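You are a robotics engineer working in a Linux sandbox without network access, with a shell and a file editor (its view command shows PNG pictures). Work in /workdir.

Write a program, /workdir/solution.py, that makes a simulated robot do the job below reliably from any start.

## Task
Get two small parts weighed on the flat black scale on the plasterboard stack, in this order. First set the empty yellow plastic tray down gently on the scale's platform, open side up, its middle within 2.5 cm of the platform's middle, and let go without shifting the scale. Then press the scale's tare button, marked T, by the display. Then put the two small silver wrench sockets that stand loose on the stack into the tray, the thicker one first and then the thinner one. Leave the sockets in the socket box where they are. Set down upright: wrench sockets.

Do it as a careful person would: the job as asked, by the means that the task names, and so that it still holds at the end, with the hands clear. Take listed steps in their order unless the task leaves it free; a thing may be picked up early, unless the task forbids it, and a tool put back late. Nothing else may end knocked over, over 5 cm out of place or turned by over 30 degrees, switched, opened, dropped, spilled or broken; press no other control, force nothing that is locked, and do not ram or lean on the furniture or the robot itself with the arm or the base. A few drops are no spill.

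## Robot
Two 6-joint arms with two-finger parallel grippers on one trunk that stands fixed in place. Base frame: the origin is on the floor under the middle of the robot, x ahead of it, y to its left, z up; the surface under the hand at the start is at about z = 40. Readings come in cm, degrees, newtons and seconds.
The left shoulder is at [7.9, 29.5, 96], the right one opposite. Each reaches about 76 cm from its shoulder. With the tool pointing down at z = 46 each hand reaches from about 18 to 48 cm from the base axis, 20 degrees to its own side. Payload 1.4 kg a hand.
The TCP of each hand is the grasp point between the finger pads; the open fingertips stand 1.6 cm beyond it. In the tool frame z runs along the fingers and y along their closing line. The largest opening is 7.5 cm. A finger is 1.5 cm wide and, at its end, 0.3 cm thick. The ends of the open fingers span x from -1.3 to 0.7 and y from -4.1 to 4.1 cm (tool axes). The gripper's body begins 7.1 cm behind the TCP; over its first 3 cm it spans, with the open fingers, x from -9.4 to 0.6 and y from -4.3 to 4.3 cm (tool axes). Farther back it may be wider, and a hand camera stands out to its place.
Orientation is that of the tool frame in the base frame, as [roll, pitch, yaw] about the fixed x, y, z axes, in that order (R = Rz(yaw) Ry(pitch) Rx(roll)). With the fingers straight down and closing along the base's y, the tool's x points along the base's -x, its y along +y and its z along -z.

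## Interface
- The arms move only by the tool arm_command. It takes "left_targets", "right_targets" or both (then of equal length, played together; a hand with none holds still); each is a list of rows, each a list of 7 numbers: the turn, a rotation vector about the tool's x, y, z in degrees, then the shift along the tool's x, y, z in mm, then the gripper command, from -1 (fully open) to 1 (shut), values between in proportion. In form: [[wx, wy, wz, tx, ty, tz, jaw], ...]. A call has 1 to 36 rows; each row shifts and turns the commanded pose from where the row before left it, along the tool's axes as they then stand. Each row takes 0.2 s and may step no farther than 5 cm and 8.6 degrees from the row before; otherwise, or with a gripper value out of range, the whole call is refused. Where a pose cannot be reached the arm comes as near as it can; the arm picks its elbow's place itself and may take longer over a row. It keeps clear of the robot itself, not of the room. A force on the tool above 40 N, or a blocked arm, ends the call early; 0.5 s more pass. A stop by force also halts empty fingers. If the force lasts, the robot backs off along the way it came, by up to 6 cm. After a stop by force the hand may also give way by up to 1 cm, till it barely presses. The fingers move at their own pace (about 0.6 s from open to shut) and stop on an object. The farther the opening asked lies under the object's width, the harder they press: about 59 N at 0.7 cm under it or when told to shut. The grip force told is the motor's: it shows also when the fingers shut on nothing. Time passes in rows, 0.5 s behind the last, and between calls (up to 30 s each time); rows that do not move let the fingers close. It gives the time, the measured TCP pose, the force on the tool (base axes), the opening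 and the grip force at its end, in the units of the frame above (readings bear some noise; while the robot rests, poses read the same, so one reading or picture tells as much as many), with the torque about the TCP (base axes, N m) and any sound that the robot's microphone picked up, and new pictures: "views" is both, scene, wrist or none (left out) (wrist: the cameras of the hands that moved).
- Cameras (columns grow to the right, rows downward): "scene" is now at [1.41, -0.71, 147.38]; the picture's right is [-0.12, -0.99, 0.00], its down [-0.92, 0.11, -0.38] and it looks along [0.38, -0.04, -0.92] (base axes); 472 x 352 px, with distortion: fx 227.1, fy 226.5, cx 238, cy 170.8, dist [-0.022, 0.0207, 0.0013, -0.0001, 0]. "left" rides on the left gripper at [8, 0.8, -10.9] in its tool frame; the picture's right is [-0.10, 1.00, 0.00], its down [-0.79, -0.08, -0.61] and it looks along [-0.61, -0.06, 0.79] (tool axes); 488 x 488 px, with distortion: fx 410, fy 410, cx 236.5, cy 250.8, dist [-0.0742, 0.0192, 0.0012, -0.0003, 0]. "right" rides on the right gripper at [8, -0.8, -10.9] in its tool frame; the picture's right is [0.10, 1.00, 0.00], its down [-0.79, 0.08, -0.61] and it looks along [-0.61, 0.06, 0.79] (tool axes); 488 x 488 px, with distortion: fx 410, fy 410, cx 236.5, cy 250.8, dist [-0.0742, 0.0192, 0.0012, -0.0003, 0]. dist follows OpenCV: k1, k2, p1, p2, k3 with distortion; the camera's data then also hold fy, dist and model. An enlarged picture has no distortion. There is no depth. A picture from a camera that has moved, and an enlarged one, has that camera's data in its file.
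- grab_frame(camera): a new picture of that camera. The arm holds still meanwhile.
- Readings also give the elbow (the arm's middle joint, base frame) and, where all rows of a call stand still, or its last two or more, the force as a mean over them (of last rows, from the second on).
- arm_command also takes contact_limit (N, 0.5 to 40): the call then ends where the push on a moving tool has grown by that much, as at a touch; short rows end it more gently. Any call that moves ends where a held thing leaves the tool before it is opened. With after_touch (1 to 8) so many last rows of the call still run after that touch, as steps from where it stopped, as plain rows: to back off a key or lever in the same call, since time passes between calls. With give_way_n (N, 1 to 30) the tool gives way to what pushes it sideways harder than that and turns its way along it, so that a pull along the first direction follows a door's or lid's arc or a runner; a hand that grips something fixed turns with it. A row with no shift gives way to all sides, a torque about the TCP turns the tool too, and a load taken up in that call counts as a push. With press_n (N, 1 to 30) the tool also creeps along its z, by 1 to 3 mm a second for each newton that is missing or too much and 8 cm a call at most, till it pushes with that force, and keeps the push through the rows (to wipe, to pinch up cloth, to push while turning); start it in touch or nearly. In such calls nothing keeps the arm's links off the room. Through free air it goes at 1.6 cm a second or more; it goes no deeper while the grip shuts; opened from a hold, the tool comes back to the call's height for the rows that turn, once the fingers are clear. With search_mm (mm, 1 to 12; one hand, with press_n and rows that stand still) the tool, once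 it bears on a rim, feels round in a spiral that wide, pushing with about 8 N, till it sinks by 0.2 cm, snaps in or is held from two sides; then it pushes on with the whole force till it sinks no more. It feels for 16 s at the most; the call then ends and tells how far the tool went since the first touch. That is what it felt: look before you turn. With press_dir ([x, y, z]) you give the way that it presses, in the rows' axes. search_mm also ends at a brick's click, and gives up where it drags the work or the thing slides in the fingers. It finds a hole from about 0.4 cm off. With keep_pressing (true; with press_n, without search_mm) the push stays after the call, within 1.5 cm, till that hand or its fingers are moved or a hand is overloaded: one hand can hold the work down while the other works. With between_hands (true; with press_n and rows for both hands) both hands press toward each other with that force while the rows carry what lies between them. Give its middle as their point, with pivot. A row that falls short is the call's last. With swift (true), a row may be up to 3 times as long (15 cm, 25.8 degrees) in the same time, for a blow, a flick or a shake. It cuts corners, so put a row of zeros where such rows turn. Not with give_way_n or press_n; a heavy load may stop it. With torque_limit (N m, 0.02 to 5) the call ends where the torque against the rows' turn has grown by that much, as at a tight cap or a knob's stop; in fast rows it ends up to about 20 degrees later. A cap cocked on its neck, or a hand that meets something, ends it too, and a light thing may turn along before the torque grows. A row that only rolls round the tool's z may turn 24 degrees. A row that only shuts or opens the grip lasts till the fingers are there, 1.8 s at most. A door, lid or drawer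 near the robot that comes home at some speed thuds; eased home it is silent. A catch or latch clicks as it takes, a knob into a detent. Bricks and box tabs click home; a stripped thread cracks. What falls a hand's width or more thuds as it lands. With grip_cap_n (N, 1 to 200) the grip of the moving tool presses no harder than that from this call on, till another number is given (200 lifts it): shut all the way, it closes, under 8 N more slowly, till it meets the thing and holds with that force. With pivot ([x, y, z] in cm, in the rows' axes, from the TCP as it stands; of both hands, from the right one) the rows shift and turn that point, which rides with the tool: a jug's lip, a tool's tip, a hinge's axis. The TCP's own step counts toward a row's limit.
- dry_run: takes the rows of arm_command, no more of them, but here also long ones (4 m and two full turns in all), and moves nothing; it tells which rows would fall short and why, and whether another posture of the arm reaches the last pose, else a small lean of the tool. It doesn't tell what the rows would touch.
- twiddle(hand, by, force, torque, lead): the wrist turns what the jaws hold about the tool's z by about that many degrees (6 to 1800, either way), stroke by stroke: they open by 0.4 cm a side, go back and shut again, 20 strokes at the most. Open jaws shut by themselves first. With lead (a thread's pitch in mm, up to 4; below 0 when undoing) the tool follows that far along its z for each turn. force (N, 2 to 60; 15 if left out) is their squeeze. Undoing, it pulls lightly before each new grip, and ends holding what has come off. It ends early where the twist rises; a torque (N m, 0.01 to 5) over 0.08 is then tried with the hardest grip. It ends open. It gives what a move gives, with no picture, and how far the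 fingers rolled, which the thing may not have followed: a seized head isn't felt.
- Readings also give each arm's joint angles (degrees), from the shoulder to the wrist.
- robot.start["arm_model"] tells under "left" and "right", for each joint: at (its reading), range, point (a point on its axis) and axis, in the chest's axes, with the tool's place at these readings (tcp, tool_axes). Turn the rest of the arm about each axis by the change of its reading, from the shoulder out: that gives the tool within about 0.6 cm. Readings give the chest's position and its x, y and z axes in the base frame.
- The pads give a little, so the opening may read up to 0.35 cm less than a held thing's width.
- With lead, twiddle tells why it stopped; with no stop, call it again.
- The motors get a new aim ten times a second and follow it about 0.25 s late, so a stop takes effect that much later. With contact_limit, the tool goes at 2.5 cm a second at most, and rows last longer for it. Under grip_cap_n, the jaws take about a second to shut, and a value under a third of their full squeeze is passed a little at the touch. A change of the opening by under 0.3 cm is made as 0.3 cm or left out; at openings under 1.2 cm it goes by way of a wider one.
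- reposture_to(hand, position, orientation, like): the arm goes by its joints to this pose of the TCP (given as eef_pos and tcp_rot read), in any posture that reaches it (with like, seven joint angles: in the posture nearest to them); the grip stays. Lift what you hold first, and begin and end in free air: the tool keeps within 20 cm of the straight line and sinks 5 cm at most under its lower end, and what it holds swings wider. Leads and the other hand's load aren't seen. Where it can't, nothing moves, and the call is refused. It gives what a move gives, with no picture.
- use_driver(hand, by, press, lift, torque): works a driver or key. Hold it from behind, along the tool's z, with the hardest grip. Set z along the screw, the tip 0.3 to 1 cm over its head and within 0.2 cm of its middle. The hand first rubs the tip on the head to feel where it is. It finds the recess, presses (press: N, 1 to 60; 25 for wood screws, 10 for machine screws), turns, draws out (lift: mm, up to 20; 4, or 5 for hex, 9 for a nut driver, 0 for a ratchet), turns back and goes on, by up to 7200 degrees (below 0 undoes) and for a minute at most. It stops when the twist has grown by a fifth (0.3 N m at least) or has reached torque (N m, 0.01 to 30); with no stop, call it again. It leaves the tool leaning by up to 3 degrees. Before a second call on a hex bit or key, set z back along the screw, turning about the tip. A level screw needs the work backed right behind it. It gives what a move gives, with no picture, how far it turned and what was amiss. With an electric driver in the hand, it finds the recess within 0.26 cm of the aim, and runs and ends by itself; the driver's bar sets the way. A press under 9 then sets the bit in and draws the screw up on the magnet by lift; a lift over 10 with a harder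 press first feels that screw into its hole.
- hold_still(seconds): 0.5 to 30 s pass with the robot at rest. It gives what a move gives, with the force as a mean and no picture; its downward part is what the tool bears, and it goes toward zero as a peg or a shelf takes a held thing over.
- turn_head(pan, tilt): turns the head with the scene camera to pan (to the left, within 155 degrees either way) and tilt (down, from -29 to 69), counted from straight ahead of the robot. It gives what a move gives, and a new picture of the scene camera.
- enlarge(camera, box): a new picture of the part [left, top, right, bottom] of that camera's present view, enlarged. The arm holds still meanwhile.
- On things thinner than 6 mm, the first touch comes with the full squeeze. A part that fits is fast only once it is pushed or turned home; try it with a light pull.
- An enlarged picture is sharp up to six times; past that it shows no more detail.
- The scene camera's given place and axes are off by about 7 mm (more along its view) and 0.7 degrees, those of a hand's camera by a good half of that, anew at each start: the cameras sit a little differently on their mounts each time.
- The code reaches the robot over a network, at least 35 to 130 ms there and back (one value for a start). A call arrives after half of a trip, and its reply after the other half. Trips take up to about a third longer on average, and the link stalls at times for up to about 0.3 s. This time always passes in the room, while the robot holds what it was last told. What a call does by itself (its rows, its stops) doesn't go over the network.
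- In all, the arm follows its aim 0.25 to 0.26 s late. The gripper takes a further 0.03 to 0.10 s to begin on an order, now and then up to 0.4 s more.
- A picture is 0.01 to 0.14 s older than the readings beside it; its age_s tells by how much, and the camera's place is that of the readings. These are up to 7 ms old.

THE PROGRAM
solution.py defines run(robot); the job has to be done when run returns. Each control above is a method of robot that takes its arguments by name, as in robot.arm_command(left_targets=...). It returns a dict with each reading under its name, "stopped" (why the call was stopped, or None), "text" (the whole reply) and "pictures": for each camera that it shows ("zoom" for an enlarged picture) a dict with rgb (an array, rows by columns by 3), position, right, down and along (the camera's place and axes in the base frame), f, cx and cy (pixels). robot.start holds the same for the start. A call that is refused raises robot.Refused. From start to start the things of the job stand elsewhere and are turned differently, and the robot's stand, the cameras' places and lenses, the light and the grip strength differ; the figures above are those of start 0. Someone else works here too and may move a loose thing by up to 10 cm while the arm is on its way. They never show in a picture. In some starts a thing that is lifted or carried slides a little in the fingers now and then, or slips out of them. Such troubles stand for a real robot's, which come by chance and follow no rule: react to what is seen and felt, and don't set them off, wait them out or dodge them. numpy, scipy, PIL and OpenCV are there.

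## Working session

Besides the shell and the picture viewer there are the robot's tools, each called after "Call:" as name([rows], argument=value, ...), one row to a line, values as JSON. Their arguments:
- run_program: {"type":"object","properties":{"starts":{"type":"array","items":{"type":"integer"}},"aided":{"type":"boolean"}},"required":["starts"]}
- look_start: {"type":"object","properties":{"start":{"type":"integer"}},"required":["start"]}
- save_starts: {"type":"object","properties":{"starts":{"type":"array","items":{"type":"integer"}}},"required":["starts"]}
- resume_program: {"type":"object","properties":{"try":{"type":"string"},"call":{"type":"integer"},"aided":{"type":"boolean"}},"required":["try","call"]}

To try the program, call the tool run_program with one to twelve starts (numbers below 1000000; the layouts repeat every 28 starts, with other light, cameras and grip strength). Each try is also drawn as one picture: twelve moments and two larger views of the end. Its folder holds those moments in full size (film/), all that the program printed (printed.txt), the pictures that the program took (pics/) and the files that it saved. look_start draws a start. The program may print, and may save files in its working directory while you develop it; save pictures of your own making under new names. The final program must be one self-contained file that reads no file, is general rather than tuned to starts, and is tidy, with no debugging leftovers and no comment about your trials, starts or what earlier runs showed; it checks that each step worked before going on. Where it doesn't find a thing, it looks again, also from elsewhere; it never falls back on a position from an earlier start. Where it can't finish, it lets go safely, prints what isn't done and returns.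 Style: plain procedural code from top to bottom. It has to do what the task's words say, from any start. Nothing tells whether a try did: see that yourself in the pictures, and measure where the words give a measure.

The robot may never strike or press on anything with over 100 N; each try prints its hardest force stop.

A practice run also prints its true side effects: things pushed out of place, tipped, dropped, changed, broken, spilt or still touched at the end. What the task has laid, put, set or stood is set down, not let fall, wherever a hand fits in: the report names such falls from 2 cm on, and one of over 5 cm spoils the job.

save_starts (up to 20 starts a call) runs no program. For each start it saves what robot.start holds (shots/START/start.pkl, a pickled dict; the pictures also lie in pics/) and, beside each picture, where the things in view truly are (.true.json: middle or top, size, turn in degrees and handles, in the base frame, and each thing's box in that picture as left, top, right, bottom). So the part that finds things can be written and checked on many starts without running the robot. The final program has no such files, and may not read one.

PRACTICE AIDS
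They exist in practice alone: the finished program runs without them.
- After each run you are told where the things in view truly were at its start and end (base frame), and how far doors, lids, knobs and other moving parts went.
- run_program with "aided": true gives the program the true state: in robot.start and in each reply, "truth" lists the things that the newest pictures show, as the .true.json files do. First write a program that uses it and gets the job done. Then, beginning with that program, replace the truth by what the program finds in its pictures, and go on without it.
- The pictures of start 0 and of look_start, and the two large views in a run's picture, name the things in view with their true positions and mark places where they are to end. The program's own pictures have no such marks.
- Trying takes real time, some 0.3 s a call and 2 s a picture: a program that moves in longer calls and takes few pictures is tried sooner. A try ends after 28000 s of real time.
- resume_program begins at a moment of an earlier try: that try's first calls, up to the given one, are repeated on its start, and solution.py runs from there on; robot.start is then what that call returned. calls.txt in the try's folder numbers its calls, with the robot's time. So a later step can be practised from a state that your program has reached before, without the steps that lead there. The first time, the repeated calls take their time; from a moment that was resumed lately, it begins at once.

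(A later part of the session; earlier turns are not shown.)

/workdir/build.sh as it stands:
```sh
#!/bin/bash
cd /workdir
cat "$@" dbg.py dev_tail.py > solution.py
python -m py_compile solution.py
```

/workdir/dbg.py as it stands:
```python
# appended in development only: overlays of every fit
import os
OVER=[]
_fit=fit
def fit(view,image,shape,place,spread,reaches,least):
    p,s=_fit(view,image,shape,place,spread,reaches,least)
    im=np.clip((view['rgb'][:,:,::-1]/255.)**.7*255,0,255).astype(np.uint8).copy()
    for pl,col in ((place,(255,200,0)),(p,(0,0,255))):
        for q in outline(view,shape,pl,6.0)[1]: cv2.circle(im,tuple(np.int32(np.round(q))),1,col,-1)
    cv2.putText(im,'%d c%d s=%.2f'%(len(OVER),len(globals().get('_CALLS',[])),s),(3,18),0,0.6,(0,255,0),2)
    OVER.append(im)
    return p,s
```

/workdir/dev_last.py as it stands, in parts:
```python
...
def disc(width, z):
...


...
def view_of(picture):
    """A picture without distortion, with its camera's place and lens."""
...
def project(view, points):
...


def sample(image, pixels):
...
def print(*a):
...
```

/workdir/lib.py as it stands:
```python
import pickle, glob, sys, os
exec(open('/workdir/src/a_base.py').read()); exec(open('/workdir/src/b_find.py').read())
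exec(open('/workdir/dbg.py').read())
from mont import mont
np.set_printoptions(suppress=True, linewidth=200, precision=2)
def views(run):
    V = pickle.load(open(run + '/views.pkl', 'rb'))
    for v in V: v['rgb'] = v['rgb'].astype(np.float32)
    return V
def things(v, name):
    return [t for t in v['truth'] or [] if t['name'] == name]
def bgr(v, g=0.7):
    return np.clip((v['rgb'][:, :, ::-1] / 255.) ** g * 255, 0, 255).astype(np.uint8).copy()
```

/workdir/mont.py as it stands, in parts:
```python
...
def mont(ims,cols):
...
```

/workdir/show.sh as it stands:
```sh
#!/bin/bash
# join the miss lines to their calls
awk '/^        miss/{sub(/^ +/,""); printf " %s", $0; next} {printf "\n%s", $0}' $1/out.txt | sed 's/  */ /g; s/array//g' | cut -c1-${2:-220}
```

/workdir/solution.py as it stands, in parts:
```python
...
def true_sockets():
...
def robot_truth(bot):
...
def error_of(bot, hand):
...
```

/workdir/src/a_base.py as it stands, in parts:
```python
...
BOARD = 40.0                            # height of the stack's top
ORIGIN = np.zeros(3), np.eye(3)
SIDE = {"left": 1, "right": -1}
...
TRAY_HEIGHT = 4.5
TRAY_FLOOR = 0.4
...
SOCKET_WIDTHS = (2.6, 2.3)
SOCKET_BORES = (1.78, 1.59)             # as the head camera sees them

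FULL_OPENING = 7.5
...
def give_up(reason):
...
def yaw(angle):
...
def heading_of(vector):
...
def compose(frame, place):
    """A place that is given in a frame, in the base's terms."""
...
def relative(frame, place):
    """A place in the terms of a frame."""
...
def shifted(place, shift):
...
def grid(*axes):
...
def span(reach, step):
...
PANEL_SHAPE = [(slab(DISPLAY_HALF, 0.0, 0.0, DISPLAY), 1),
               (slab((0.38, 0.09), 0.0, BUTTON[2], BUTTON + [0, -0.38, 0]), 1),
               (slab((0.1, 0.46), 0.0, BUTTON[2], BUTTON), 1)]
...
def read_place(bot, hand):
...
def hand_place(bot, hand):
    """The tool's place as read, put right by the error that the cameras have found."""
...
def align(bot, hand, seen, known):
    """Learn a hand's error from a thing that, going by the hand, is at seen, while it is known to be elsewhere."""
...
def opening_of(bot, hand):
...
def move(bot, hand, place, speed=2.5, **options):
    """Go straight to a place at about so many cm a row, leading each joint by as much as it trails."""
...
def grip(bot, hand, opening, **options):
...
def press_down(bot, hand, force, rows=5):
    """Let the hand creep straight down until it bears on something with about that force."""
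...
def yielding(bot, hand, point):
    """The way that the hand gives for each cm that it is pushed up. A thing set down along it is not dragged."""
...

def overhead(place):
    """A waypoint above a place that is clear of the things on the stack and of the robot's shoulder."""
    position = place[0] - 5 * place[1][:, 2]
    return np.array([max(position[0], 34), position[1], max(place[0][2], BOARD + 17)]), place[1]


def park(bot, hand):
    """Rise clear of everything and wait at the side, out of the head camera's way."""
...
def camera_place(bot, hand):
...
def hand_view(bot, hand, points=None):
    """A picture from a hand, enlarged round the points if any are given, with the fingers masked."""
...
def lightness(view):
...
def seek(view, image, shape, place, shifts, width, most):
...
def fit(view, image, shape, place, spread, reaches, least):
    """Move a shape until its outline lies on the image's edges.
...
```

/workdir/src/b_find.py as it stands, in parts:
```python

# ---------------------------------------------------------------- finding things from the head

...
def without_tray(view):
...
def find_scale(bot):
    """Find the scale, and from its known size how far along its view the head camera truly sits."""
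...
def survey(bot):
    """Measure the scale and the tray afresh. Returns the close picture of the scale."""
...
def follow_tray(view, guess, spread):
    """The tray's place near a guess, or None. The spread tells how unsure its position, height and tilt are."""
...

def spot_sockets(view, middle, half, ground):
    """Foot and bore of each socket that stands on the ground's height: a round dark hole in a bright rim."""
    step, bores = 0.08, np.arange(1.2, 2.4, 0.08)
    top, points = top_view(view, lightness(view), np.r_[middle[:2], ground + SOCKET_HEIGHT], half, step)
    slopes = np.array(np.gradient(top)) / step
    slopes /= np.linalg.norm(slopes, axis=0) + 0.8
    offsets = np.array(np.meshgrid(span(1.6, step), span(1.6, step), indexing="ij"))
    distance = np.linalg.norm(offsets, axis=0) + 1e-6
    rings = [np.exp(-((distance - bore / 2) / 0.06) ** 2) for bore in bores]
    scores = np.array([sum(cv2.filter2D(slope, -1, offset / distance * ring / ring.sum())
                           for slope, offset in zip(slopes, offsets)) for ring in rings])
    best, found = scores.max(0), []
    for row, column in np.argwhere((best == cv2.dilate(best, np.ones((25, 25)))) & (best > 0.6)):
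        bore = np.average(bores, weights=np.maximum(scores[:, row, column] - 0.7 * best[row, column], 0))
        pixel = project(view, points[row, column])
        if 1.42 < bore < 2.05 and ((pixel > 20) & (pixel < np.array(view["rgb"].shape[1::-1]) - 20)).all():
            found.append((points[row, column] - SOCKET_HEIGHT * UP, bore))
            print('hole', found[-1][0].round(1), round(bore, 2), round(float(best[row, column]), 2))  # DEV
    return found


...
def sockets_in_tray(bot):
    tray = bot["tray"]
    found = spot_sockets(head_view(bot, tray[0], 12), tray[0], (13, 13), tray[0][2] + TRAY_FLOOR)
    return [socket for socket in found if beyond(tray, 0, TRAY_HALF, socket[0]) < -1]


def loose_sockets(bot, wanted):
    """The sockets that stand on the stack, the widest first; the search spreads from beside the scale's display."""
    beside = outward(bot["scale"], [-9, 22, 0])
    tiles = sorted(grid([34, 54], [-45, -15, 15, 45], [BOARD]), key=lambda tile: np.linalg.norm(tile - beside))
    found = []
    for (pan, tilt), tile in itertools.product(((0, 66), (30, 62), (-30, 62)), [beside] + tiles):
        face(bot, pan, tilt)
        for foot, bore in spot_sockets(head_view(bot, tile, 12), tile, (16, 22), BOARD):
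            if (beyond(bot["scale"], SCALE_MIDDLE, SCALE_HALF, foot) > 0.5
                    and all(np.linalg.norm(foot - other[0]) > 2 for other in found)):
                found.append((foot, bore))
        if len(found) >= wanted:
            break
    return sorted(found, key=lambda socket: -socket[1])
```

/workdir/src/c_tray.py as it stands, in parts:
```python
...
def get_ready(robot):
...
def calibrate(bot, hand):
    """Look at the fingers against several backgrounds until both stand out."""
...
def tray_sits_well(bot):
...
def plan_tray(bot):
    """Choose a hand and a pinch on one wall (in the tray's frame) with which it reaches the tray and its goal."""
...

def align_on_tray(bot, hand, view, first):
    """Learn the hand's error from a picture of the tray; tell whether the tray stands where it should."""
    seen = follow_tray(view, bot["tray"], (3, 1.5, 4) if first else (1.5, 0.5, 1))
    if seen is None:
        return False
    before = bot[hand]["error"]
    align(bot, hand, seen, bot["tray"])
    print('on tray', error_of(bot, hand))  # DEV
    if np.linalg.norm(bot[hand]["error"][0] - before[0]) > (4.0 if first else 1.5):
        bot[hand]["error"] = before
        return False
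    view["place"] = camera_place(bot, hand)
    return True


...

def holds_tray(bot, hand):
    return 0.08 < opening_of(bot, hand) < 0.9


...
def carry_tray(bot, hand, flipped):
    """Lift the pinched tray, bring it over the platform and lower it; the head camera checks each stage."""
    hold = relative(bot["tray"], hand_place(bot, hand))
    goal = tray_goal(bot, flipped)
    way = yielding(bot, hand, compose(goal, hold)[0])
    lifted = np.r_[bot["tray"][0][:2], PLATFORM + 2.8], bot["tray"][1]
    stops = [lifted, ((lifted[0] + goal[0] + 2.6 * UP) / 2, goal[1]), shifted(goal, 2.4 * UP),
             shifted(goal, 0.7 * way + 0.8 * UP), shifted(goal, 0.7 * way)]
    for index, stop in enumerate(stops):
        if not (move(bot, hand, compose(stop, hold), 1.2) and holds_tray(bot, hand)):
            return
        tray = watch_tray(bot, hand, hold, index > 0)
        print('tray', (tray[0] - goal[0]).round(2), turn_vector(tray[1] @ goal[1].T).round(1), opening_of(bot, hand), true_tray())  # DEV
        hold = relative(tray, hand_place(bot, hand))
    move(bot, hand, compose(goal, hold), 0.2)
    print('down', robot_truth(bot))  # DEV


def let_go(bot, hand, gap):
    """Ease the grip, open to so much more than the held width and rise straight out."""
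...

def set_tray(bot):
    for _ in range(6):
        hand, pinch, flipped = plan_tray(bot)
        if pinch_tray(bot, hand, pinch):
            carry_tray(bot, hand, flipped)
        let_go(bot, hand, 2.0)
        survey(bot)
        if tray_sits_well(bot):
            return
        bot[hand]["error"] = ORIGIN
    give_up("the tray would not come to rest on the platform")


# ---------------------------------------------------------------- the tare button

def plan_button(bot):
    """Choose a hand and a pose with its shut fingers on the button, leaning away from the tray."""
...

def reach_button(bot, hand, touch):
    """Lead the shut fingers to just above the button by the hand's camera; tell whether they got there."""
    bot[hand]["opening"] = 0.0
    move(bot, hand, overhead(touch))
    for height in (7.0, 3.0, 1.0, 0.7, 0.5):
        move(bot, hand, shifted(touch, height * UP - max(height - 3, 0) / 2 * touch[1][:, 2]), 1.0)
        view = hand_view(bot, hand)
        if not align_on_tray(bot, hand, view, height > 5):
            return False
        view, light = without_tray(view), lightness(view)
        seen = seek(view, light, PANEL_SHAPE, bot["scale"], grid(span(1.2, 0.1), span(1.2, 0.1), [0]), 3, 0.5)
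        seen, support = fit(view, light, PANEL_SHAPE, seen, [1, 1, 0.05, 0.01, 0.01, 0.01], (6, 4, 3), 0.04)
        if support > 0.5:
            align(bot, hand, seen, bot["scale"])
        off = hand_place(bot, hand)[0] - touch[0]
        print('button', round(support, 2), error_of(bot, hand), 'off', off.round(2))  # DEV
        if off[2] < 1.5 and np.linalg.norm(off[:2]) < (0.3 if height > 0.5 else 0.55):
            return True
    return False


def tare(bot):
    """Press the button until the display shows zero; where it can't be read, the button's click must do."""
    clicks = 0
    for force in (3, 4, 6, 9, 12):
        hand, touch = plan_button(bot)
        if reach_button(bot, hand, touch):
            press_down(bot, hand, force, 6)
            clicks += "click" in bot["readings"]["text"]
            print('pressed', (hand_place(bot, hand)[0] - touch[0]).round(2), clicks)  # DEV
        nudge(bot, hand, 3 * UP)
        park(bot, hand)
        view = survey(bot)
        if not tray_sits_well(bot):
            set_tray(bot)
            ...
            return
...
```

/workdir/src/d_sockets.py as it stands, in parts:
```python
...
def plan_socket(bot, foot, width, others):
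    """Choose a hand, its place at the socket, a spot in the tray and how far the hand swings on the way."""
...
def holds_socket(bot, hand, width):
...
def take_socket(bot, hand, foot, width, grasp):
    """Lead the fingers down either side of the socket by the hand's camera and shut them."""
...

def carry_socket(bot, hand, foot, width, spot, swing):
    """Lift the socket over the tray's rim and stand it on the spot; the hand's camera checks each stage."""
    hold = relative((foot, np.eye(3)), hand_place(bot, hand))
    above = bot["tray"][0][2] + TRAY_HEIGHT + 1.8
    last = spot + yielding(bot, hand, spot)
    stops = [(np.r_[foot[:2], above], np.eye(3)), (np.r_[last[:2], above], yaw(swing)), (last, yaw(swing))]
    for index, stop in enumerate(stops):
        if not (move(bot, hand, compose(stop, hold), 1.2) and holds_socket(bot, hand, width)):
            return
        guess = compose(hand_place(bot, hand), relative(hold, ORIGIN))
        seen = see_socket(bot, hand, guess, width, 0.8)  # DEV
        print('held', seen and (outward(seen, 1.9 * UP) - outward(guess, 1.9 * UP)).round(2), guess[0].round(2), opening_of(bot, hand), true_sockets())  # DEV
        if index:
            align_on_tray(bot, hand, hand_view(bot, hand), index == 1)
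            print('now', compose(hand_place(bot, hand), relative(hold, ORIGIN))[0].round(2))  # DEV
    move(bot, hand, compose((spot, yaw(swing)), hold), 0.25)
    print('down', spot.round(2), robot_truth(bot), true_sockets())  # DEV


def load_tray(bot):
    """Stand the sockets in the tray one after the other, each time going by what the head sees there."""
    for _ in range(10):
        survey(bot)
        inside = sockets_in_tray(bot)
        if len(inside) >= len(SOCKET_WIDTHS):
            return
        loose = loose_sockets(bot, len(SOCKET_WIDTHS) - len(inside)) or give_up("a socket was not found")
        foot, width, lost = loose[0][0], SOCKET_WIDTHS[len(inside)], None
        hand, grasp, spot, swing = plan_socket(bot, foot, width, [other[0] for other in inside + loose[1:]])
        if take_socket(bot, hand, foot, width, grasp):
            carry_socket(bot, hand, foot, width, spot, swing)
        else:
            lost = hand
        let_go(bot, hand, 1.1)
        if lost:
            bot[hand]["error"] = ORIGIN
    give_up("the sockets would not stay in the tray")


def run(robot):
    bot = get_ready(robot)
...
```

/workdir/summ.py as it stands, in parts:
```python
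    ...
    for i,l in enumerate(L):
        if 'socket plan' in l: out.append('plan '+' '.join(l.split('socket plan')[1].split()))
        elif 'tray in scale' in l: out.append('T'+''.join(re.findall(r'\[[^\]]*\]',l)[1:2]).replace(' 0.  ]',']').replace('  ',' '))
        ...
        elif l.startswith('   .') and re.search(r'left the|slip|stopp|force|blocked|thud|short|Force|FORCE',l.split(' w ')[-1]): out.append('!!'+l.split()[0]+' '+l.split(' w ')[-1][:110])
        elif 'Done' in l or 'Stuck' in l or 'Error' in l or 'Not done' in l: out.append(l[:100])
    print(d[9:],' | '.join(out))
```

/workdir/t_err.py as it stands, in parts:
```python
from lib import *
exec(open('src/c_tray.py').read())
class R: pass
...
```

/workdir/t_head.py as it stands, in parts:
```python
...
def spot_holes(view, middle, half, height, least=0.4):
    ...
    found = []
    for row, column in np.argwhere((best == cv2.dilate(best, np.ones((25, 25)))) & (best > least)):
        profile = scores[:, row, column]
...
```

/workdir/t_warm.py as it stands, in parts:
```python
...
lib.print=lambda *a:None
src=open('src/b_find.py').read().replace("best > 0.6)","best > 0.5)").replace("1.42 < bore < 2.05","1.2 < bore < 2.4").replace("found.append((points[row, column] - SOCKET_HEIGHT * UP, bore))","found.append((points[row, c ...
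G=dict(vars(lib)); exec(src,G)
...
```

```bash
cd /workdir && python - <<'E'
import sys; sys.path.insert(0,'/workdir')
from lib import *
W=[];D=[]
for s in range(40):
    st=pickle.load(open('shots/%d/start.pkl'%s,'rb')); v=view_of(st['pictures']['scene'])
    import json
    f=glob.glob('shots/%d/pics/*scene*.true.json'%s)[0]; T=json.load(open(f)); T=T if isinstance(T,list) else T.get('things',T)
    warm=lambda p:(lambda c:(c[0]-c[2])/c.sum())(np.median(sample(v['rgb'],project(v,p)),axis=0))
    w=[warm(np.r_[t['centre'][:2],40]+disc(5,0)) for t in T if t['name']=='wrench socket']
    d=[warm(np.r_[t['centre'][:2],51]+disc(9,0)) for t in T if 'drum' in t['name']]
    W+=w; D+=d
print(np.sort(W)[[0,1,2,-3,-2,-1]],np.sort(D))
E
```

```text
[-0.05 -0.04 -0.03  0.07  0.08  0.11] [-0.05 -0.02 -0.01 -0.01 -0.01 -0.01 -0.    0.    0.    0.01  0.01  0.01  0.01  0.01  0.02  0.02  0.04  0.04  0.05  0.08  0.08  0.09  0.09  0.1   0.1   0.1   0.11  0.11  0.11  0.11  0.11  0.12  0.13
  0.13  0.13  0.14  0.14  0.16]
```

```bash
cd /workdir && python - <<'E'
def sub(f,a,b):
    s=open(f).read(); assert s.count(a)==1,(f,a,s.count(a)); open(f,'w').write(s.replace(a,b))
def cut(f,a,b,new):
    s=open(f).read(); i=s.index(a); j=s.index(b,i) if b else len(s); open(f,'w').write(s[:i]+new+s[j:])
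B,C,D,A='src/b_find.py','src/c_tray.py','src/d_sockets.py','src/a_base.py'
sub(A,"SOCKET_BORES = (1.78, 1.59)             # as the head camera sees them\n","")
sub(B,"(best > 0.6))","(best > least))")
sub(B,"def spot_sockets(view, middle, half, ground):","def spot_sockets(view, middle, half, ground, least):")
sub(B,"tray[0][2] + TRAY_FLOOR)","tray[0][2] + TRAY_FLOOR, 0.6)")
sub(B,"(16, 22), BOARD):","(16, 22), BOARD, 0.66):")
sub(B,"if 1.42 < bore < 2.05","if 1.38 < bore < 2.05")
sub(A,'''def overhead(place):''','''def retrace(bot, hand, trail):
    """Carry a thing back through the places that the hand has read on its way."""
    bot[hand]["error"] = ORIGIN
    for place in trail[::-1]:
        move(bot, hand, place, 0.8)


def overhead(place):''')
cut(C,'def align_on_tray','def holds_tray','''def close_in(bot, hand, place, rough=False):
    """Go to a place near the tray, putting the hand's error right by its pictures of the tray.

    Returns the last picture, or None if the hand was stopped or the tray is not where it should be.
    """
    before = bot[hand]["error"]
    for _ in range(3):
        if not move(bot, hand, place, 1.2):
            break
        view = hand_view(bot, hand)
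        seen = follow_tray(view, bot["tray"], (3, 1.5, 4) if rough else (1.5, 0.5, 1))
        if seen is None:
            break
        align(bot, hand, seen, bot["tray"])
        print('on tray', error_of(bot, hand))  # DEV
        if np.linalg.norm(bot[hand]["error"][0] - before[0]) > (4.5 if rough else 3.0):
            break
        if rough or np.linalg.norm(hand_place(bot, hand)[0] - place[0]) < 1.3:
            return dict(view, place=camera_place(bot, hand))
    bot[hand]["error"] = before
    return None


def pinch_tray(bot, hand, pinch):
    """Lead the fingers down either side of the wall by the hand's camera and shut them."""
    target = compose(bot["tray"], pinch)
    ahead = yaw(heading_of(target[1][:, 2]))
    room = 3.0 - 0.75 * np.abs(pinch[0][:2]).min()
    bot[hand]["opening"] = FULL_OPENING
    move(bot, hand, overhead(target))
    for back, height in ((room + 7, 7.5), (room, 4.0), (0, 0)):
        if not close_in(bot, hand, shifted(target, ahead @ [-back, 0, height]), rough=height > 5):
            return False
    if np.linalg.norm(hand_place(bot, hand)[0] - target[0]) > 0.6:
        move(bot, hand, target, 1.0)
    grip(bot, hand, 2.0)
    grip(bot, hand, 0.0, grip_cap_n=200)
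    return holds_tray(bot, hand)


''')
sub(C,'''    for index, stop in enumerate(stops):
        if not (move(bot, hand, compose(stop, hold), 1.2) and holds_tray(bot, hand)):
            return
''','''    trail = []
    for index, stop in enumerate(stops):
        trail.append(read_place(bot, hand))
        arrived = move(bot, hand, compose(stop, hold), 1.2)
        if not holds_tray(bot, hand):
            return
        if not arrived:
            retrace(bot, hand, trail)
            return
''')
cut(C,'def reach_button','def tare','''def reach_button(bot, hand, touch):
    """Lead the shut fingers to just above the button by the hand's camera; tell whether they got there."""
    ahead = yaw(heading_of(touch[1][:, 2] * [1, 0, 0]))
    bot[hand]["opening"] = 0.0
    move(bot, hand, overhead(touch))
    for back, height in ((6, 7.0), (0, 3.0), (0, 1.0), (0, 0.7), (0, 0.5)):
        view = close_in(bot, hand, shifted(touch, ahead @ [-back, 0, height]), rough=height > 5)
        if view is None:
            return False
        view, light = without_tray(view), lightness(view)
        seen = seek(view, light, PANEL_SHAPE, bot["scale"], grid(span(1.2, 0.1), span(1.2, 0.1), [0]), 3, 0.5)
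        seen, support = fit(view, light, PANEL_SHAPE, seen, [1, 1, 0.05, 0.01, 0.01, 0.01], (6, 4, 3), 0.04)
        if support > 0.5:
            align(bot, hand, seen, bot["scale"])
        off = hand_place(bot, hand)[0] - touch[0]
        print('button', round(support, 2), error_of(bot, hand), 'off', off.round(2))  # DEV
        if off[2] < 1.5 and np.linalg.norm(off[:2]) < (0.3 if height > 0.5 else 0.55):
            return True
    return False


''')
cut(D,'def carry_socket',None,'''def carry_socket(bot, hand, foot, width, spot, swing):
    """Lift the socket over the tray's rim and stand it on the spot; the hand's camera checks each stage."""
    hold = relative((foot, np.eye(3)), hand_place(bot, hand))
    above = bot["tray"][0][2] + TRAY_HEIGHT + 1.8
    last = spot + yielding(bot, hand, spot)
    stops = [(np.r_[foot[:2], above], np.eye(3)), (np.r_[last[:2], above], yaw(swing)), (last, yaw(swing))]
    trail = []
    for index, stop in enumerate(stops):
        trail.append(read_place(bot, hand))
        arrived = close_in(bot, hand, compose(stop, hold)) if index else move(bot, hand, compose(stop, hold), 1.2)
        if not holds_socket(bot, hand, width):
            return
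        if not arrived:
            retrace(bot, hand, trail)
            return
        print('held', compose(hand_place(bot, hand), relative(hold, ORIGIN))[0].round(2), opening_of(bot, hand), robot_truth(bot) and true_sockets())  # DEV
    move(bot, hand, compose((spot, yaw(swing)), hold), 0.25)
    print('down', spot.round(2), robot_truth(bot), true_sockets())  # DEV


def load_tray(bot):
    """Stand the sockets in the tray one after the other, each time going by what the head sees there."""
    for _ in range(10):
        survey(bot)
        set_tray(bot)
        inside = sockets_in_tray(bot)
        missing = SOCKET_WIDTHS[len(inside):]
        if not missing:
            return
        loose = loose_sockets(bot, len(missing))
        if len(loose) < len(missing):
            give_up("a socket was not found standing on the stack")
        foot, width = loose[0][0], missing[0]
        hand, grasp, spot, swing = plan_socket(bot, foot, width, [other[0] for other in inside + loose[1:]])
        taken = take_socket(bot, hand, foot, width, grasp)
        if taken:
            carry_socket(bot, hand, foot, width, spot, swing)
        let_go(bot, hand, 1.1)
        if not taken:
            bot[hand]["error"] = ORIGIN
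    give_up("the sockets would not stay in the tray")


# ---------------------------------------------------------------- the job

def look_round(bot):
    for hand in SIDE:
        calibrate(bot, hand)
        park(bot, hand)
    find_scale(bot)
    survey(bot)


def clear_off(bot):
    """Set down whatever a hand still holds, and take both hands away."""
    for hand in SIDE:
        try:
            if bot[hand]["opening"] == 0 and opening_of(bot, hand) > 0.08:
                press_down(bot, hand, 2, 20)
            let_go(bot, hand, 1.1)
        except bot["robot"].Refused as refusal:
            print("The %s hand could not be taken away: %s" % (hand, refusal))


def run(robot):
    bot = get_ready(robot)
    steps = [(look_round, "finding the scale and the tray"), (set_tray, "setting the tray on the scale"),
             (tare, "pressing the tare button"), (load_tray, "putting both sockets into the tray")]
    for index, (step, _) in enumerate(steps):
        try:
            step(bot)
        except (Stuck, robot.Refused) as trouble:
            clear_off(bot)
            print("Stopped: %s. Not done: %s." % (trouble, ", ".join(name for _, name in steps[index:])))
            return
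    print("Done: the tray stands on the tared scale with both sockets in it.")
''')
cut(C,'def set_tray','# ------','''def set_tray(bot):
    """Move the tray until the head sees it sit well on the platform."""
    for _ in range(6):
        if tray_sits_well(bot):
            return
        hand, pinch, flipped = plan_tray(bot)
        if pinch_tray(bot, hand, pinch):
            carry_tray(bot, hand, flipped)
        let_go(bot, hand, 2.0)
        bot[hand]["error"] = ORIGIN
        survey(bot)
    if not tray_sits_well(bot):
        give_up("the tray would not come to rest on the platform")


''')
E
cat > final.sh <<'E'
#!/bin/bash
cd /workdir
cat src/a_base.py src/b_find.py src/c_tray.py src/d_sockets.py | grep -v "# DEV$" > solution.py
python -m py_compile solution.py && python -m pyflakes solution.py 2>/dev/null; wc -l solution.py
E
chmod +x final.sh; sed -i "s/'socket plan' in l: out.append('plan/'socket plan' in l: out.append('plan/; s/'Not done' in l/'Not done' in l or 'Stopped' in l/; s/elif 'tray in scale' in l: out.append(\(.*\))$/elif 'tray in scale' in l: x=\1; out+=[x] if not out or out[-1][0]!='T' else []/" summ.py; cat summ.py | sed -n 5,7p; ./build.sh src/a_base.py src/b_find.py src/c_tray.py src/d_sockets.py
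```

```text
        if 'socket plan' in l: out.append('plan '+' '.join(l.split('socket plan')[1].split()))
        elif 'tray in scale' in l: x='T'+''.join(re.findall(r'\[[^\]]*\]',l)[1:2]).replace(' 0.  ]',']').replace('  ',' '); out+=[x] if not out or out[-1][0]!='T' else []
        elif re.match(r'\[\d+\] down',l):
```

Call:
run_program(starts=[46,52,66,48,49,50,51,53], aided=true)

```text
start 46: the program ran to its end; ended at 209 s after 178 calls; force stops 0; side effects: none; picture: runs/019_start46/film.png
truly, at the start (base frame, cm): tees tray middle [54.1, -19.8, 42.2], turned -178.0 degrees; mixing scale pan top [54.1, 3.2, 41.8], turned -178.0 degrees; mixing scale tare button middle [48.3, 13.4, 41.9], slid to -0.0 (shut 0.0, open 0.2); wrench socket middle [47.8, 19.3, 41.3], turned -21.0 degrees; tees tray top [54.1, -19.8, 40.3], turned -178.0 degrees; wrench socket middle [39.4, 21.5, 41.3], turned -110.0 degrees; mixing scale middle [54.0, 5.0, 40.9], turned -178.0 degrees; battery pack middle [58.4, -57.9, 43.8], turned -176.0 degrees; grey wire offcut middle [57.9, 37.7, 40.7]; twin and earth drum middle [49.2, 49.0, 45.5], turned -150.0 degrees
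truly, at the end (base frame, cm): tees tray middle [53.9, 1.6, 44.0], turned -178.0 degrees; mixing scale pan top [54.1, 3.2, 41.8], turned -178.0 degrees; mixing scale tare button middle [48.3, 13.4, 41.9], slid to -0.0 (shut 0.0, open 0.2); wrench socket middle [50.7, 7.0, 43.5], turned -22.0 degrees; tees tray top [53.9, 1.6, 42.1], turned -178.0 degrees; wrench socket middle [39.4, 21.5, 41.3], turned -110.0 degrees; twin and earth drum middle [49.2, 49.0, 45.5], turned -150.0 degrees; battery pack middle [58.4, -57.9, 43.8], turned -176.0 degrees; grey wire offcut middle [57.9, 37.7, 40.7]
truly, parts that move: mixing scale tare button slides from 0 (shut) to 2 (open) mm: -0 at the start, -0 to 2 on the way, -0 at the end; angle grinder switch slides from 0 (shut) to 12 (open) mm: 0 at the start, 0 to 0 on the way, 0 at the end; bare grinder spindle turns from 0 (shut) to 360 (open) degrees: -0 at the start, -0 to -0 on the way, -0 at the end; black tool case lid turns from 0 (shut) to 105 (open) degrees: -0 at the start, -0 to -0 on the way, -0 at the end

start 52: the program ran to its end; ended at 267 s after 223 calls; force stops 0; side effects: none; picture: runs/019_start52/film.png
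truly, at the start (base frame, cm): tees tray middle [48.7, -23.6, 42.2], turned -178.0 degrees; mixing scale pan top [54.1, 3.2, 41.8], turned -178.0 degrees; mixing scale tare button middle [48.3, 13.4, 41.9], slid to -0.0 (shut 0.0, open 0.2); wrench socket middle [53.0, 21.5, 41.3], turned 99.0 degrees; tees tray top [48.7, -23.6, 40.3], turned -178.0 degrees; wrench socket middle [40.1, 28.7, 41.3], turned 47.0 degrees; mixing scale middle [54.0, 5.0, 40.9], turned -178.0 degrees; grey wire offcut middle [57.9, 37.7, 40.7]; twin and earth drum middle [49.2, 49.0, 45.5], turned -150.0 degrees
truly, at the end (base frame, cm): tees tray middle [55.3, 1.9, 44.0], turned -179.0 degrees; mixing scale pan top [54.1, 3.2, 41.8], turned -178.0 degrees; wrench socket middle [52.4, 7.5, 43.5], turned 81.0 degrees; tees tray top [55.3, 1.9, 42.1], turned -179.0 degrees; wrench socket middle [40.2, 28.6, 41.3], turned 46.0 degrees; twin and earth drum middle [49.2, 49.0, 45.5], turned -150.0 degrees; battery pack middle [58.4, -57.9, 43.8], turned -176.0 degrees; grey wire offcut middle [57.9, 37.7, 40.7]
truly, parts that move: mixing scale tare button slides from 0 (shut) to 2 (open) mm: -0 at the start, -0 to 2 on the way, -0 at the end; angle grinder switch slides from 0 (shut) to 12 (open) mm: 0 at the start, 0 to 0 on the way, 0 at the end; bare grinder spindle turns from 0 (shut) to 360 (open) degrees: -0 at the start, -0 to -0 on the way, -0 at the end; black tool case lid turns from 0 (shut) to 105 (open) degrees: -0 at the start, -0 to -0 on the way, -0 at the end; black tool case handle turns from 0 (shut) to 90 (open) degrees: -0 at the start, -0 to -0 on the way, -0 at the end

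start 66: the program ran to its end; ended at 229 s after 178 calls; force stops 0; side effects: none; picture: runs/019_start66/film.png
truly, at the start (base frame, cm): tees tray middle [58.7, -26.8, 42.2], turned -178.0 degrees; mixing scale pan top [54.0, 3.2, 41.8], turned -178.0 degrees; mixing scale tare button middle [48.3, 13.4, 41.9], slid to -0.0 (shut 0.0, open 0.2); wrench socket middle [52.0, 19.0, 41.3], turned -180.0 degrees; tees tray top [58.7, -26.8, 40.3], turned -178.0 degrees; wrench socket middle [37.8, 20.0, 41.3], turned 58.0 degrees; mixing scale middle [54.0, 5.0, 40.9], turned -178.0 degrees; battery pack middle [58.4, -57.9, 43.8], turned -176.0 degrees
truly, at the end (base frame, cm): tees tray middle [54.2, 1.8, 44.0], turned -179.0 degrees; mixing scale pan top [54.0, 3.2, 41.8], turned -178.0 degrees; mixing scale tare button middle [48.3, 13.4, 41.9], slid to -0.0 (shut 0.0, open 0.2); wrench socket middle [50.4, 6.9, 43.5], turned 179.0 degrees; tees tray top [54.2, 1.8, 42.1], turned -179.0 degrees; twin and earth drum middle [49.2, 49.0, 45.5], turned -150.0 degrees; battery pack middle [58.4, -57.9, 43.8], turned -176.0 degrees; grey wire offcut middle [57.9, 37.7, 40.7]
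truly, parts that move: mixing scale tare button slides from 0 (shut) to 2 (open) mm: -0 at the start, -0 to 2 on the way, -0 at the end; angle grinder switch slides from 0 (shut) to 12 (open) mm: 0 at the start, 0 to 0 on the way, 0 at the end; black tool case lid turns from 0 (shut) to 105 (open) degrees: -0 at the start, -0 to -0 on the way, -0 at the end; black tool case handle turns from 0 (shut) to 90 (open) degrees: -0 at the start, -0 to -0 on the way, -0 at the end

start 48: the program ran to its end; ended at 127 s after 118 calls; force stops 0; side effects: none; picture: runs/019_start48/film.png
truly, at the start (base frame, cm): tees tray middle [58.2, -19.2, 42.2], turned -178.0 degrees; mixing scale pan top [49.0, 8.2, 41.8], turned -178.0 degrees; mixing scale tare button middle [43.3, 18.4, 41.9], slid to -0.0 (shut 0.0, open 0.2); wrench socket middle [47.0, 24.0, 41.3], turned -180.0 degrees; tees tray top [58.2, -19.2, 40.3], turned -178.0 degrees; wrench socket middle [37.0, 28.4, 41.3], turned 56.0 degrees; mixing scale middle [49.0, 10.0, 40.9], turned -178.0 degrees; battery pack middle [53.4, -52.9, 43.8], turned -176.0 degrees; grey wire offcut middle [52.9, 42.7, 40.7]; twin and earth drum middle [44.2, 54.0, 45.5], turned -150.0 degrees; angle grinder middle [69.3, -51.3, 46.0], turned -176.0 degrees; angle grinder switch middle [71.8, -51.6, 46.8], slid to 0.0 (shut 0.0, open 1.2)
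truly, at the end (base frame, cm): tees tray middle [49.8, 7.4, 44.0], turned -178.0 degrees; mixing scale pan top [49.0, 8.2, 41.8], turned -178.0 degrees; mixing scale tare button middle [43.3, 18.4, 41.9], slid to -0.0 (shut 0.0, open 0.2); wrench socket middle [45.1, 12.7, 43.5], turned 180.0 degrees; tees tray top [49.8, 7.4, 42.1], turned -178.0 degrees; wrench socket middle [45.4, 7.9, 43.5], turned 54.0 degrees; twin and earth drum middle [44.2, 54.0, 45.5], turned -150.0 degrees; battery pack middle [53.4, -52.9, 43.8], turned -176.0 degrees; grey wire offcut middle [52.9, 42.7, 40.7]
truly, parts that move: mixing scale tare button slides from 0 (shut) to 2 (open) mm: -0 at the start, -0 to 2 on the way, -0 at the end; angle grinder switch slides from 0 (shut) to 12 (open) mm: 0 at the start, 0 to 0 on the way, 0 at the end; bare grinder spindle turns from 0 (shut) to 360 (open) degrees: -0 at the start, -0 to -0 on the way, -0 at the end; black tool case lid turns from 0 (shut) to 105 (open) degrees: -0 at the start, -0 to -0 on the way, -0 at the end; black tool case handle turns from 0 (shut) to 90 (open) degrees: -0 at the start, -0 to -0 on the way, -0 at the end

start 49: the program ran to its end; ended at 120 s after 114 calls; force stops 0; side effects: none; picture: runs/019_start49/film.png
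truly, at the start (base frame, cm): tees tray middle [52.4, -19.0, 42.2], turned -178.0 degrees; mixing scale pan top [49.1, 8.2, 41.8], turned -178.0 degrees; mixing scale tare button middle [43.3, 18.4, 41.9], slid to -0.0 (shut 0.0, open 0.2); wrench socket middle [39.5, 25.3, 41.3], turned -125.0 degrees; tees tray top [52.4, -19.0, 40.3], turned -178.0 degrees; wrench socket middle [36.7, 37.1, 41.3], turned 7.0 degrees; mixing scale middle [49.0, 10.0, 40.9], turned -178.0 degrees; grey wire offcut middle [52.9, 42.7, 40.7]; twin and earth drum middle [44.2, 54.0, 45.5], turned -150.0 degrees
truly, at the end (base frame, cm): tees tray middle [49.1, 6.3, 44.0], turned -179.0 degrees; mixing scale pan top [49.1, 8.2, 41.8], turned -178.0 degrees; mixing scale tare button middle [43.3, 18.4, 41.9], slid to -0.0 (shut 0.0, open 0.2); wrench socket middle [44.7, 11.8, 43.5], turned -124.0 degrees; tees tray top [49.1, 6.3, 42.1], turned -179.0 degrees; wrench socket middle [45.2, 7.1, 43.5], turned 6.0 degrees; twin and earth drum middle [44.2, 54.0, 45.5], turned -150.0 degrees; battery pack middle [53.4, -52.9, 43.8], turned -176.0 degrees; grey wire offcut middle [52.9, 42.7, 40.7]
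truly, parts that move: mixing scale tare button slides from 0 (shut) to 2 (open) mm: -0 at the start, -0 to 2 on the way, -0 at the end; angle grinder switch slides from 0 (shut) to 12 (open) mm: 0 at the start, 0 to 0 on the way, 0 at the end; bare grinder spindle turns from 0 (shut) to 360 (open) degrees: -0 at the start, -0 to -0 on the way, -0 at the end; black tool case lid turns from 0 (shut) to 105 (open) degrees: -0 at the start, -0 to -0 on the way, -0 at the end; black tool case handle turns from 0 (shut) to 90 (open) degrees: -0 at the start, -0 to -0 on the way, -0 at the end

start 50: the program ran to its end; ended at 123 s after 115 calls; force stops 0; side effects: none; picture: runs/019_start50/film.png
truly, at the start (base frame, cm): tees tray middle [48.7, -21.8, 42.2], turned -178.0 degrees; mixing scale pan top [49.0, 3.2, 41.8], turned -178.0 degrees; mixing scale tare button middle [43.3, 13.4, 41.9], slid to -0.0 (shut 0.0, open 0.2); wrench socket middle [47.0, 19.0, 41.3], turned -180.0 degrees; tees tray top [48.7, -21.8, 40.3], turned -178.0 degrees; wrench socket middle [32.4, 30.7, 41.3], turned 107.0 degrees; mixing scale middle [49.0, 5.0, 40.9], turned -178.0 degrees; grey wire offcut middle [52.9, 37.7, 40.7]; twin and earth drum middle [44.2, 49.0, 45.5], turned -150.0 degrees
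truly, at the end (base frame, cm): tees tray middle [49.1, 2.1, 44.0], turned -179.0 degrees; mixing scale pan top [49.0, 3.2, 41.8], turned -178.0 degrees; mixing scale tare button middle [43.3, 13.4, 41.9], slid to -0.0 (shut 0.0, open 0.2); wrench socket middle [44.4, 7.6, 43.5], turned 178.0 degrees; tees tray top [49.1, 2.1, 42.1], turned -179.0 degrees; wrench socket middle [45.2, 3.1, 43.5], turned 103.0 degrees; twin and earth drum middle [44.2, 49.0, 45.5], turned -150.0 degrees; grey wire offcut middle [52.9, 37.7, 40.7]; battery pack middle [53.4, -57.9, 43.8], turned -176.0 degrees
truly, parts that move: mixing scale tare button slides from 0 (shut) to 2 (open) mm: -0 at the start, -0 to 2 on the way, -0 at the end; bare grinder spindle turns from 0 (shut) to 360 (open) degrees: -0 at the start, -0 to -0 on the way, -0 at the end; black tool case lid turns from 0 (shut) to 105 (open) degrees: -0 at the start, -0 to -0 on the way, -0 at the end; black tool case handle turns from 0 (shut) to 90 (open) degrees: -0 at the start, -0 to -0 on the way, -0 at the end

start 51: the program ran to its end; ended at 119 s after 110 calls; force stops 0; side effects: none; picture: runs/019_start51/film.png
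truly, at the start (base frame, cm): tees tray middle [48.0, -30.9, 42.2], turned -178.0 degrees; mixing scale pan top [44.0, 3.2, 41.8], turned -178.0 degrees; mixing scale tare button middle [38.3, 13.4, 41.9], slid to -0.0 (shut 0.0, open 0.2); wrench socket middle [42.0, 19.0, 41.3], turned -180.0 degrees; tees tray top [48.0, -30.9, 40.3], turned -178.0 degrees; mixing scale middle [44.0, 5.0, 40.9], turned -178.0 degrees; grey wire offcut middle [47.9, 37.7, 40.7]; twin and earth drum middle [39.2, 49.0, 45.5], turned -150.0 degrees
truly, at the end (base frame, cm): tees tray middle [44.7, 2.2, 44.0], turned -178.0 degrees; mixing scale pan top [44.1, 3.2, 41.8], turned -178.0 degrees; mixing scale tare button middle [38.3, 13.4, 41.9], slid to -0.0 (shut 0.0, open 0.2); wrench socket middle [39.9, 7.5, 43.5], turned 179.0 degrees; tees tray top [44.7, 2.2, 42.1], turned -178.0 degrees; wrench socket middle [43.5, 7.9, 43.5], turned -73.0 degrees; twin and earth drum middle [39.2, 49.0, 45.5], turned -150.0 degrees; grey wire offcut middle [47.9, 37.7, 40.7]; battery pack middle [48.4, -57.9, 43.8], turned -176.0 degrees
truly, parts that move: mixing scale tare button slides from 0 (shut) to 2 (open) mm: -0 at the start, -0 to 1.9 on the way, -0 at the end; black tool case lid turns from 0 (shut) to 105 (open) degrees: -0 at the start, -0 to -0 on the way, -0 at the end; black tool case handle turns from 0 (shut) to 90 (open) degrees: -0 at the start, -0 to -0 on the way, -0 at the end

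start 53: the program ran to its end; ended at 175 s after 150 calls; force stops 0; side effects: none; picture: runs/019_start53/film.png
truly, at the start (base frame, cm): tees tray middle [55.6, -28.2, 42.2], turned -178.0 degrees; mixing scale pan top [49.0, 3.2, 41.8], turned -178.0 degrees; mixing scale tare button middle [43.3, 13.4, 41.9], slid to -0.0 (shut 0.0, open 0.2); wrench socket middle [52.4, 19.1, 41.3], turned -105.0 degrees; tees tray top [55.6, -28.2, 40.3], turned -178.0 degrees; wrench socket middle [41.3, 20.1, 41.3], turned 122.0 degrees; mixing scale middle [49.0, 5.0, 40.9], turned -178.0 degrees; grey wire offcut middle [52.9, 37.7, 40.7]; battery pack middle [53.4, -57.9, 43.8], turned -176.0 degrees; twin and earth drum middle [44.2, 49.0, 45.5], turned -150.0 degrees; angle grinder middle [69.3, -56.3, 46.0], turned -176.0 degrees; angle grinder switch middle [71.8, -56.6, 46.8], slid to 0.0 (shut 0.0, open 1.2)
truly, at the end (base frame, cm): tees tray middle [49.1, 1.8, 44.0], turned -178.0 degrees; mixing scale pan top [49.0, 3.2, 41.8], turned -178.0 degrees; mixing scale tare button middle [43.3, 13.4, 41.9], slid to -0.0 (shut 0.0, open 0.2); wrench socket middle [45.2, 6.7, 43.5], turned -91.0 degrees; tees tray top [49.1, 1.8, 42.1], turned -178.0 degrees; wrench socket middle [45.1, 2.7, 43.5], turned 119.0 degrees; twin and earth drum middle [44.2, 49.0, 45.5], turned -150.0 degrees; battery pack middle [53.4, -57.9, 43.8], turned -176.0 degrees; grey wire offcut middle [52.9, 37.7, 40.7]
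truly, parts that move: mixing scale tare button slides from 0 (shut) to 2 (open) mm: -0 at the start, -0 to 2 on the way, -0 at the end; angle grinder switch slides from 0 (shut) to 12 (open) mm: 0 at the start, 0 to 0 on the way, 0 at the end; bare grinder spindle turns from 0 (shut) to 360 (open) degrees: -0 at the start, -0 to -0 on the way, -0 at the end; black tool case lid turns from 0 (shut) to 105 (open) degrees: -0 at the start, -0 to -0 on the way, -0 at the end; black tool case handle turns from 0 (shut) to 90 (open) degrees: -0 at the start, -0 to -0 on the way, -0 at the end
```

```bash
cd /workdir && python summ.py 019 | cut -c1-420; ./show.sh runs/019_start46 190 | awk '/socket plan/{n++} n==2' | grep -v "socket support" | head -34
```

```text
start46 T[ -0.74 -23.14 -1.8 ] | down z+0.08 | T[-0.31 -1.54 ] | press | T[-0.32 -1.54 ] | plan 1.2 0.4 left 36 0 [-3.5 5.5 0.4] 0 | down z+0.22 | T[-0.3 -1.53 ] | plan 0.0 -0.3 left 36 0 [-3.5 1. 0.4] -15 | T[-0.28 -1.55 ] | plan 0.5 0.4 left 36 0 [-3.5 1. 0.4] 0 | T[-0.28 -1.53 ] | plan 0.5 0.4 left 36 0 [-3.5 1. 0.4] 0 | T[-0.29 -1.54 ] | plan 0.5 0.4 left 36 0 [-3.5 1. 0.4] 0 | T[-0.28 -1.54 ] | plan 0.5 0.4 left
start48 T[ 8.28 -27.55 -1.8 ] | down z+0.77 | T[ 0.74 -0.82 ] | press | T[ 0.74 -0.83 ] | plan 1.2 0.4 left 18 0 [-4. 5.5 0.4] 0 | down z-0.15 | T[ 0.55 -0.78 ] | plan 1.2 0.4 left 18 0 [-4. 0.5 0.4] 0 | down z+0.01 | T[ 0.55 -0.78 ] | [118] Done: the tray stands on the tared scale with both sockets in it.
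start49 T[ 2.62 -27.09 -1.8 ] | down z+0.19 | T[-0.16 -1.43 ] | press | T[-0.15 -1.43 ] | plan 1.2 0.4 left 18 0 [-4. 5.5 0.4] 0 | down z+0.09 | T[-0.13 -1.46 ] | plan 1.2 0.4 left 18 0 [-4. 1. 0.4] 0 | down z+0.19 | T[-0.11 -1.75 ] | [114] Done: the tray stands on the tared scale with both sockets in it.
start50 T[ -1.16 -25.01 -1.8 ] | down z+0.35 | T[ 0.16 -1.09 ] | press | T[ 0.2 -1.09 ] | plan 1.2 0.4 left 18 0 [-4. 5.5 0.4] 0 | down z-0.07 | T[ 0.2 -1.09 ] | plan 1.2 0.4 left 24 0 [-4. 1. 0.4] 0 | down z+0.08 | T[ 0.02 -1.05 ] | [115] Done: the tray stands on the tared scale with both sockets in it.
start51 T[ 2.87 -34.03 -1.8 ] | down z+0.81 | T[ 0.44 -1.01 ] | press | T[ 0.45 -1.  ] | plan 1.2 0.4 left 18 0 [-4. 5.5 0.4] 0 | down z-0.12 | T[ 0.46 -1.01 ] | plan 1.2 0.4 left 18 0 [-0.5 6. 0.4] 0 | down z-0.17 | T[ 0.46 -1.01 ] | [110] Done: the tray stands on the tared scale with both sockets in it.
start52 T[ -6.22 -26.66 -1.8 ] | down z+0.78 | T[ 1.08 -1.25 ] | press | T[ 1.08 -1.24 ] | plan 1.2 0.4 left 36 0 [-3. 5.5 0.4] -15 | down z+0.13 | T[ 1.08 -1.26 ] | plan 0.0 -0.3 left 36 0 [-3.5 1.5 0.4] -15 | T[ 1.08 -1.26 ] | plan 0.5 0.4 left 36 0 [-3. 0.5 0.4] -15 | T[ 1.08 -1.26 ] | plan 0.5 0.4 left 36 0 [-3. 0.5 0.4] -15 | T[ 1.08 -1.26 ] | plan 0.5 0.4 left 36 0 [-3. 0.5 0.4] -15 | T[ 1.09 -1.26 ] | plan 0.5
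start53 T[ 5.43 -31.38 -1.8 ] | down z+0.10 | T[-0.29 -1.29 ] | press | T[-0.27 -1.29 ] | plan 1.2 0.4 left 24 -15 [-4. 5.5 0.4] 0 | down z+0.34 | T[-0.22 -1.32 ] | plan 1.2 0.4 left 18 0 [-3. 0.5 0.4] -30 | T[-0.24 -1.32 ] | plan 1.2 0.4 left 24 0 [-4. 1. 0.4] 0 | down z+0.08 | T[-0.22 -1.32 ] | [150] Done: the tray stands on the tared scale with both sockets in it.
start66 T[ 3.64 -30.16 -1.8 ] | down z+0.07 | T[-0.15 -1.31 ] | press | T[-0.12 -1.31 ] | plan 1.2 0.4 left 30 0 [-3.5 5.5 0.4] 0 | down z+0.21 | T[-0.12 -1.31 ] | plan 0.0 0.4 left 36 0 [-3. 0. 0.4] -15 | T[-0.11 -1.33 ] | plan 0.0 -0.3 left 36 0 [-3.5 1. 0.4] -15 | T[-0.11 -1.32 ] | plan 0.0 -0.3 left 36 0 [-3.5 1. 0.4] -15 | T[-0.1 -1.32 ] | plan 0.0 -0.3 left 36 0 [-3.5 1. 0.4] -15 | T[-0.11 -1.32 ] | plan 0.0 -0
[83] socket plan 0.0 -0.3 left 36 0 [-3.5 1. 0.4] -15
 .84 95.0 l 12 [36.7, 21.67, 55.74] F [0.3, 1.0, 3.5] w 3.54 0.2 miss [0.16 0.03 0.1 ] [ 0.1 -0.4 0.4]
 .85 96.3 l 4 [39.47, 21.75, 52.93] F [-1.3, -1.1, 3.7] w 3.54 0.0 miss [0. 0.11 0.02] [ 0.1 -0.1 -0.3]
 .87 97.4 l 2 [39.48, 21.75, 52.86] F [-0.1, -0.1, 2.1] w 3.94 0.1 
 .88 98.6 l 2 [39.47, 21.74, 52.86] F [0.0, -1.4, 2.3] w 4.62 0.1 
 .89 100.5 l 7 [39.4, 21.81, 58.37] F [0.9, 0.0, -3.4] w 4.62 0.1 miss [-0.07 0.07 0.01] [-0.1 0.1 0. ]
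 .90 103.1 l 10 [29.14, 45.38, 70.92] F [0.7, -0.3, -2.0] w 4.62 0.1 miss [-0.15 0.11 0.08] [ 0.1 -0. -0.5]
[91] tray in scale [-0.28 -1.55 0. ] 0.8 ['TRUE', ([53.9, 1.6, 44.0], -178.0, [41.8, 46.3])]
[92] hole [51.1 6.8 42.2] 1.77 0.77
[93] hole [39.9 21.4 40. ] 1.52 0.76
```

```bash
cd /workdir && ./show.sh runs/019_start46 190 | grep -a -A3 "^ .85 \|^ .96 " | cut -c1-170; for s in 46 52 66 53; do grep -a -B1 -A0 "socket support\|socket \[" runs/019_start$s/out.txt | grep -a "socket" | cut -c1-75 | sed -n 8,14p; echo; done; python - <<'E'
import cv2,glob,sys
sys.path.insert(0,'/workdir')
from lib import *
ims=[]
for s in (46,52,66,53):
    V=[v for v in views('runs/019_start%d'%s) if v['cam']=='left' and v['points'] is not None]
    for v in V[3:7]:
        im=cv2.resize(bgr(v),None,fx=.6,fy=.6); 
        c=v['points'].mean(0); 
        for q in project(v,c+disc(2.3,1.3))*.6: cv2.circle(im,tuple(np.int32(q)),1,(0,0,255),-1)
        cv2.putText(im,'%d/%d'%(s,v['call']),(3,16),0,.55,(0,255,0),2); ims.append(im)
cv2.imwrite('v/a.png',mont(ims,4))
E
```

```text
 .85 96.3 l 4 [39.47, 21.75, 52.93] F [-1.3, -1.1, 3.7] w 3.54 0.0 miss [0. 0.11 0.02] [ 0.1 -0.1 -0.3]
[86] socket support 0.0 0.0 [0. 0. 0.]
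 .87 97.4 l 2 [39.48, 21.75, 52.86] F [-0.1, -0.1, 2.1] w 3.94 0.1 
 .88 98.6 l 2 [39.47, 21.74, 52.86] F [0.0, -1.4, 2.3] w 4.62 0.1 
[64] at socket [-0.03  0.06  0.1 ] [0.13 0.02 0.06]
[86] socket support 0.0 0.0 [0. 0. 0.]
[96] socket support 0.21 0.17 [-0.5 -0.  -0. ]
[106] socket support 0.21 0.16 [0.1 0.2 0. ]
[116] socket support 0.21 0.18 [-0.1  0.1  0. ]
[126] socket support 0.21 0.15 [-0.3  0.1 -0. ]
[136] socket support 0.23 0.18 [-0.6  0.  -0. ]

[89] at socket [ 0.03 -0.03  0.04] [ 0.18 -0.08 -0.05]
[111] socket support 0.92 1.0 [ 0.  -0.1  0. ]
[111] socket [ 0.42 -0.3  -1.45] ('err', [-0.69, 1.08, -2.43], [-0.7, -1.1,
[113] socket support 0.79 0.86 [-0.8  5.2 -0. ]
[113] socket [-1.01  0.16  1.35] ('err', [-0.76, 0.94, -0.74], [-0.7, -1.1,
[115] socket support 0.71 0.94 [-0.6  3.8 -0. ]
[115] socket [0.06 0.16 0.  ] ('err', [-0.71, 0.77, -0.77], [-0.7, -1.1, -1

[64] at socket [-0.03 -0.1   0.08] [-0.07  0.02 -0.03]
[86] socket support 0.0 0.0 [0. 0. 0.]
[96] socket support 0.2 0.16 [ 0.4 -0.1  0. ]
[106] socket support 0.22 0.2 [ 0.2  0.2 -0. ]
[116] socket support 0.19 0.13 [-0.5  0.  -0. ]
[126] socket support 0.19 0.18 [-0.3  0.1 -0. ]
[136] socket support 0.24 0.23 [ 0.2 -0.1  0. ]

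[70] at socket [-0.06  0.05  0.07] [-0.13 -0.08 -0.12]
[92] socket support 0.83 0.87 [-2.1  2.4 -0. ]
[92] socket [-0.26  0.55  0.2 ] ('err', [-2.18, 0.8, 0.64], [-1.5, 2.0, -0.
[94] socket support 0.73 0.9 [-0.6  2.5 -0. ]
[94] socket [ 0.27 -0.06 -0.08] ('err', [-1.95, 0.85, 0.47], [-1.5, 2.0, -0
[96] socket support 0.72 0.86 [-0.4  2.  -0. ]
[96] socket [ 0.03  0.14 -0.04] ('err', [-1.94, 0.71, 0.43], [-1.5, 2.0, -0
```

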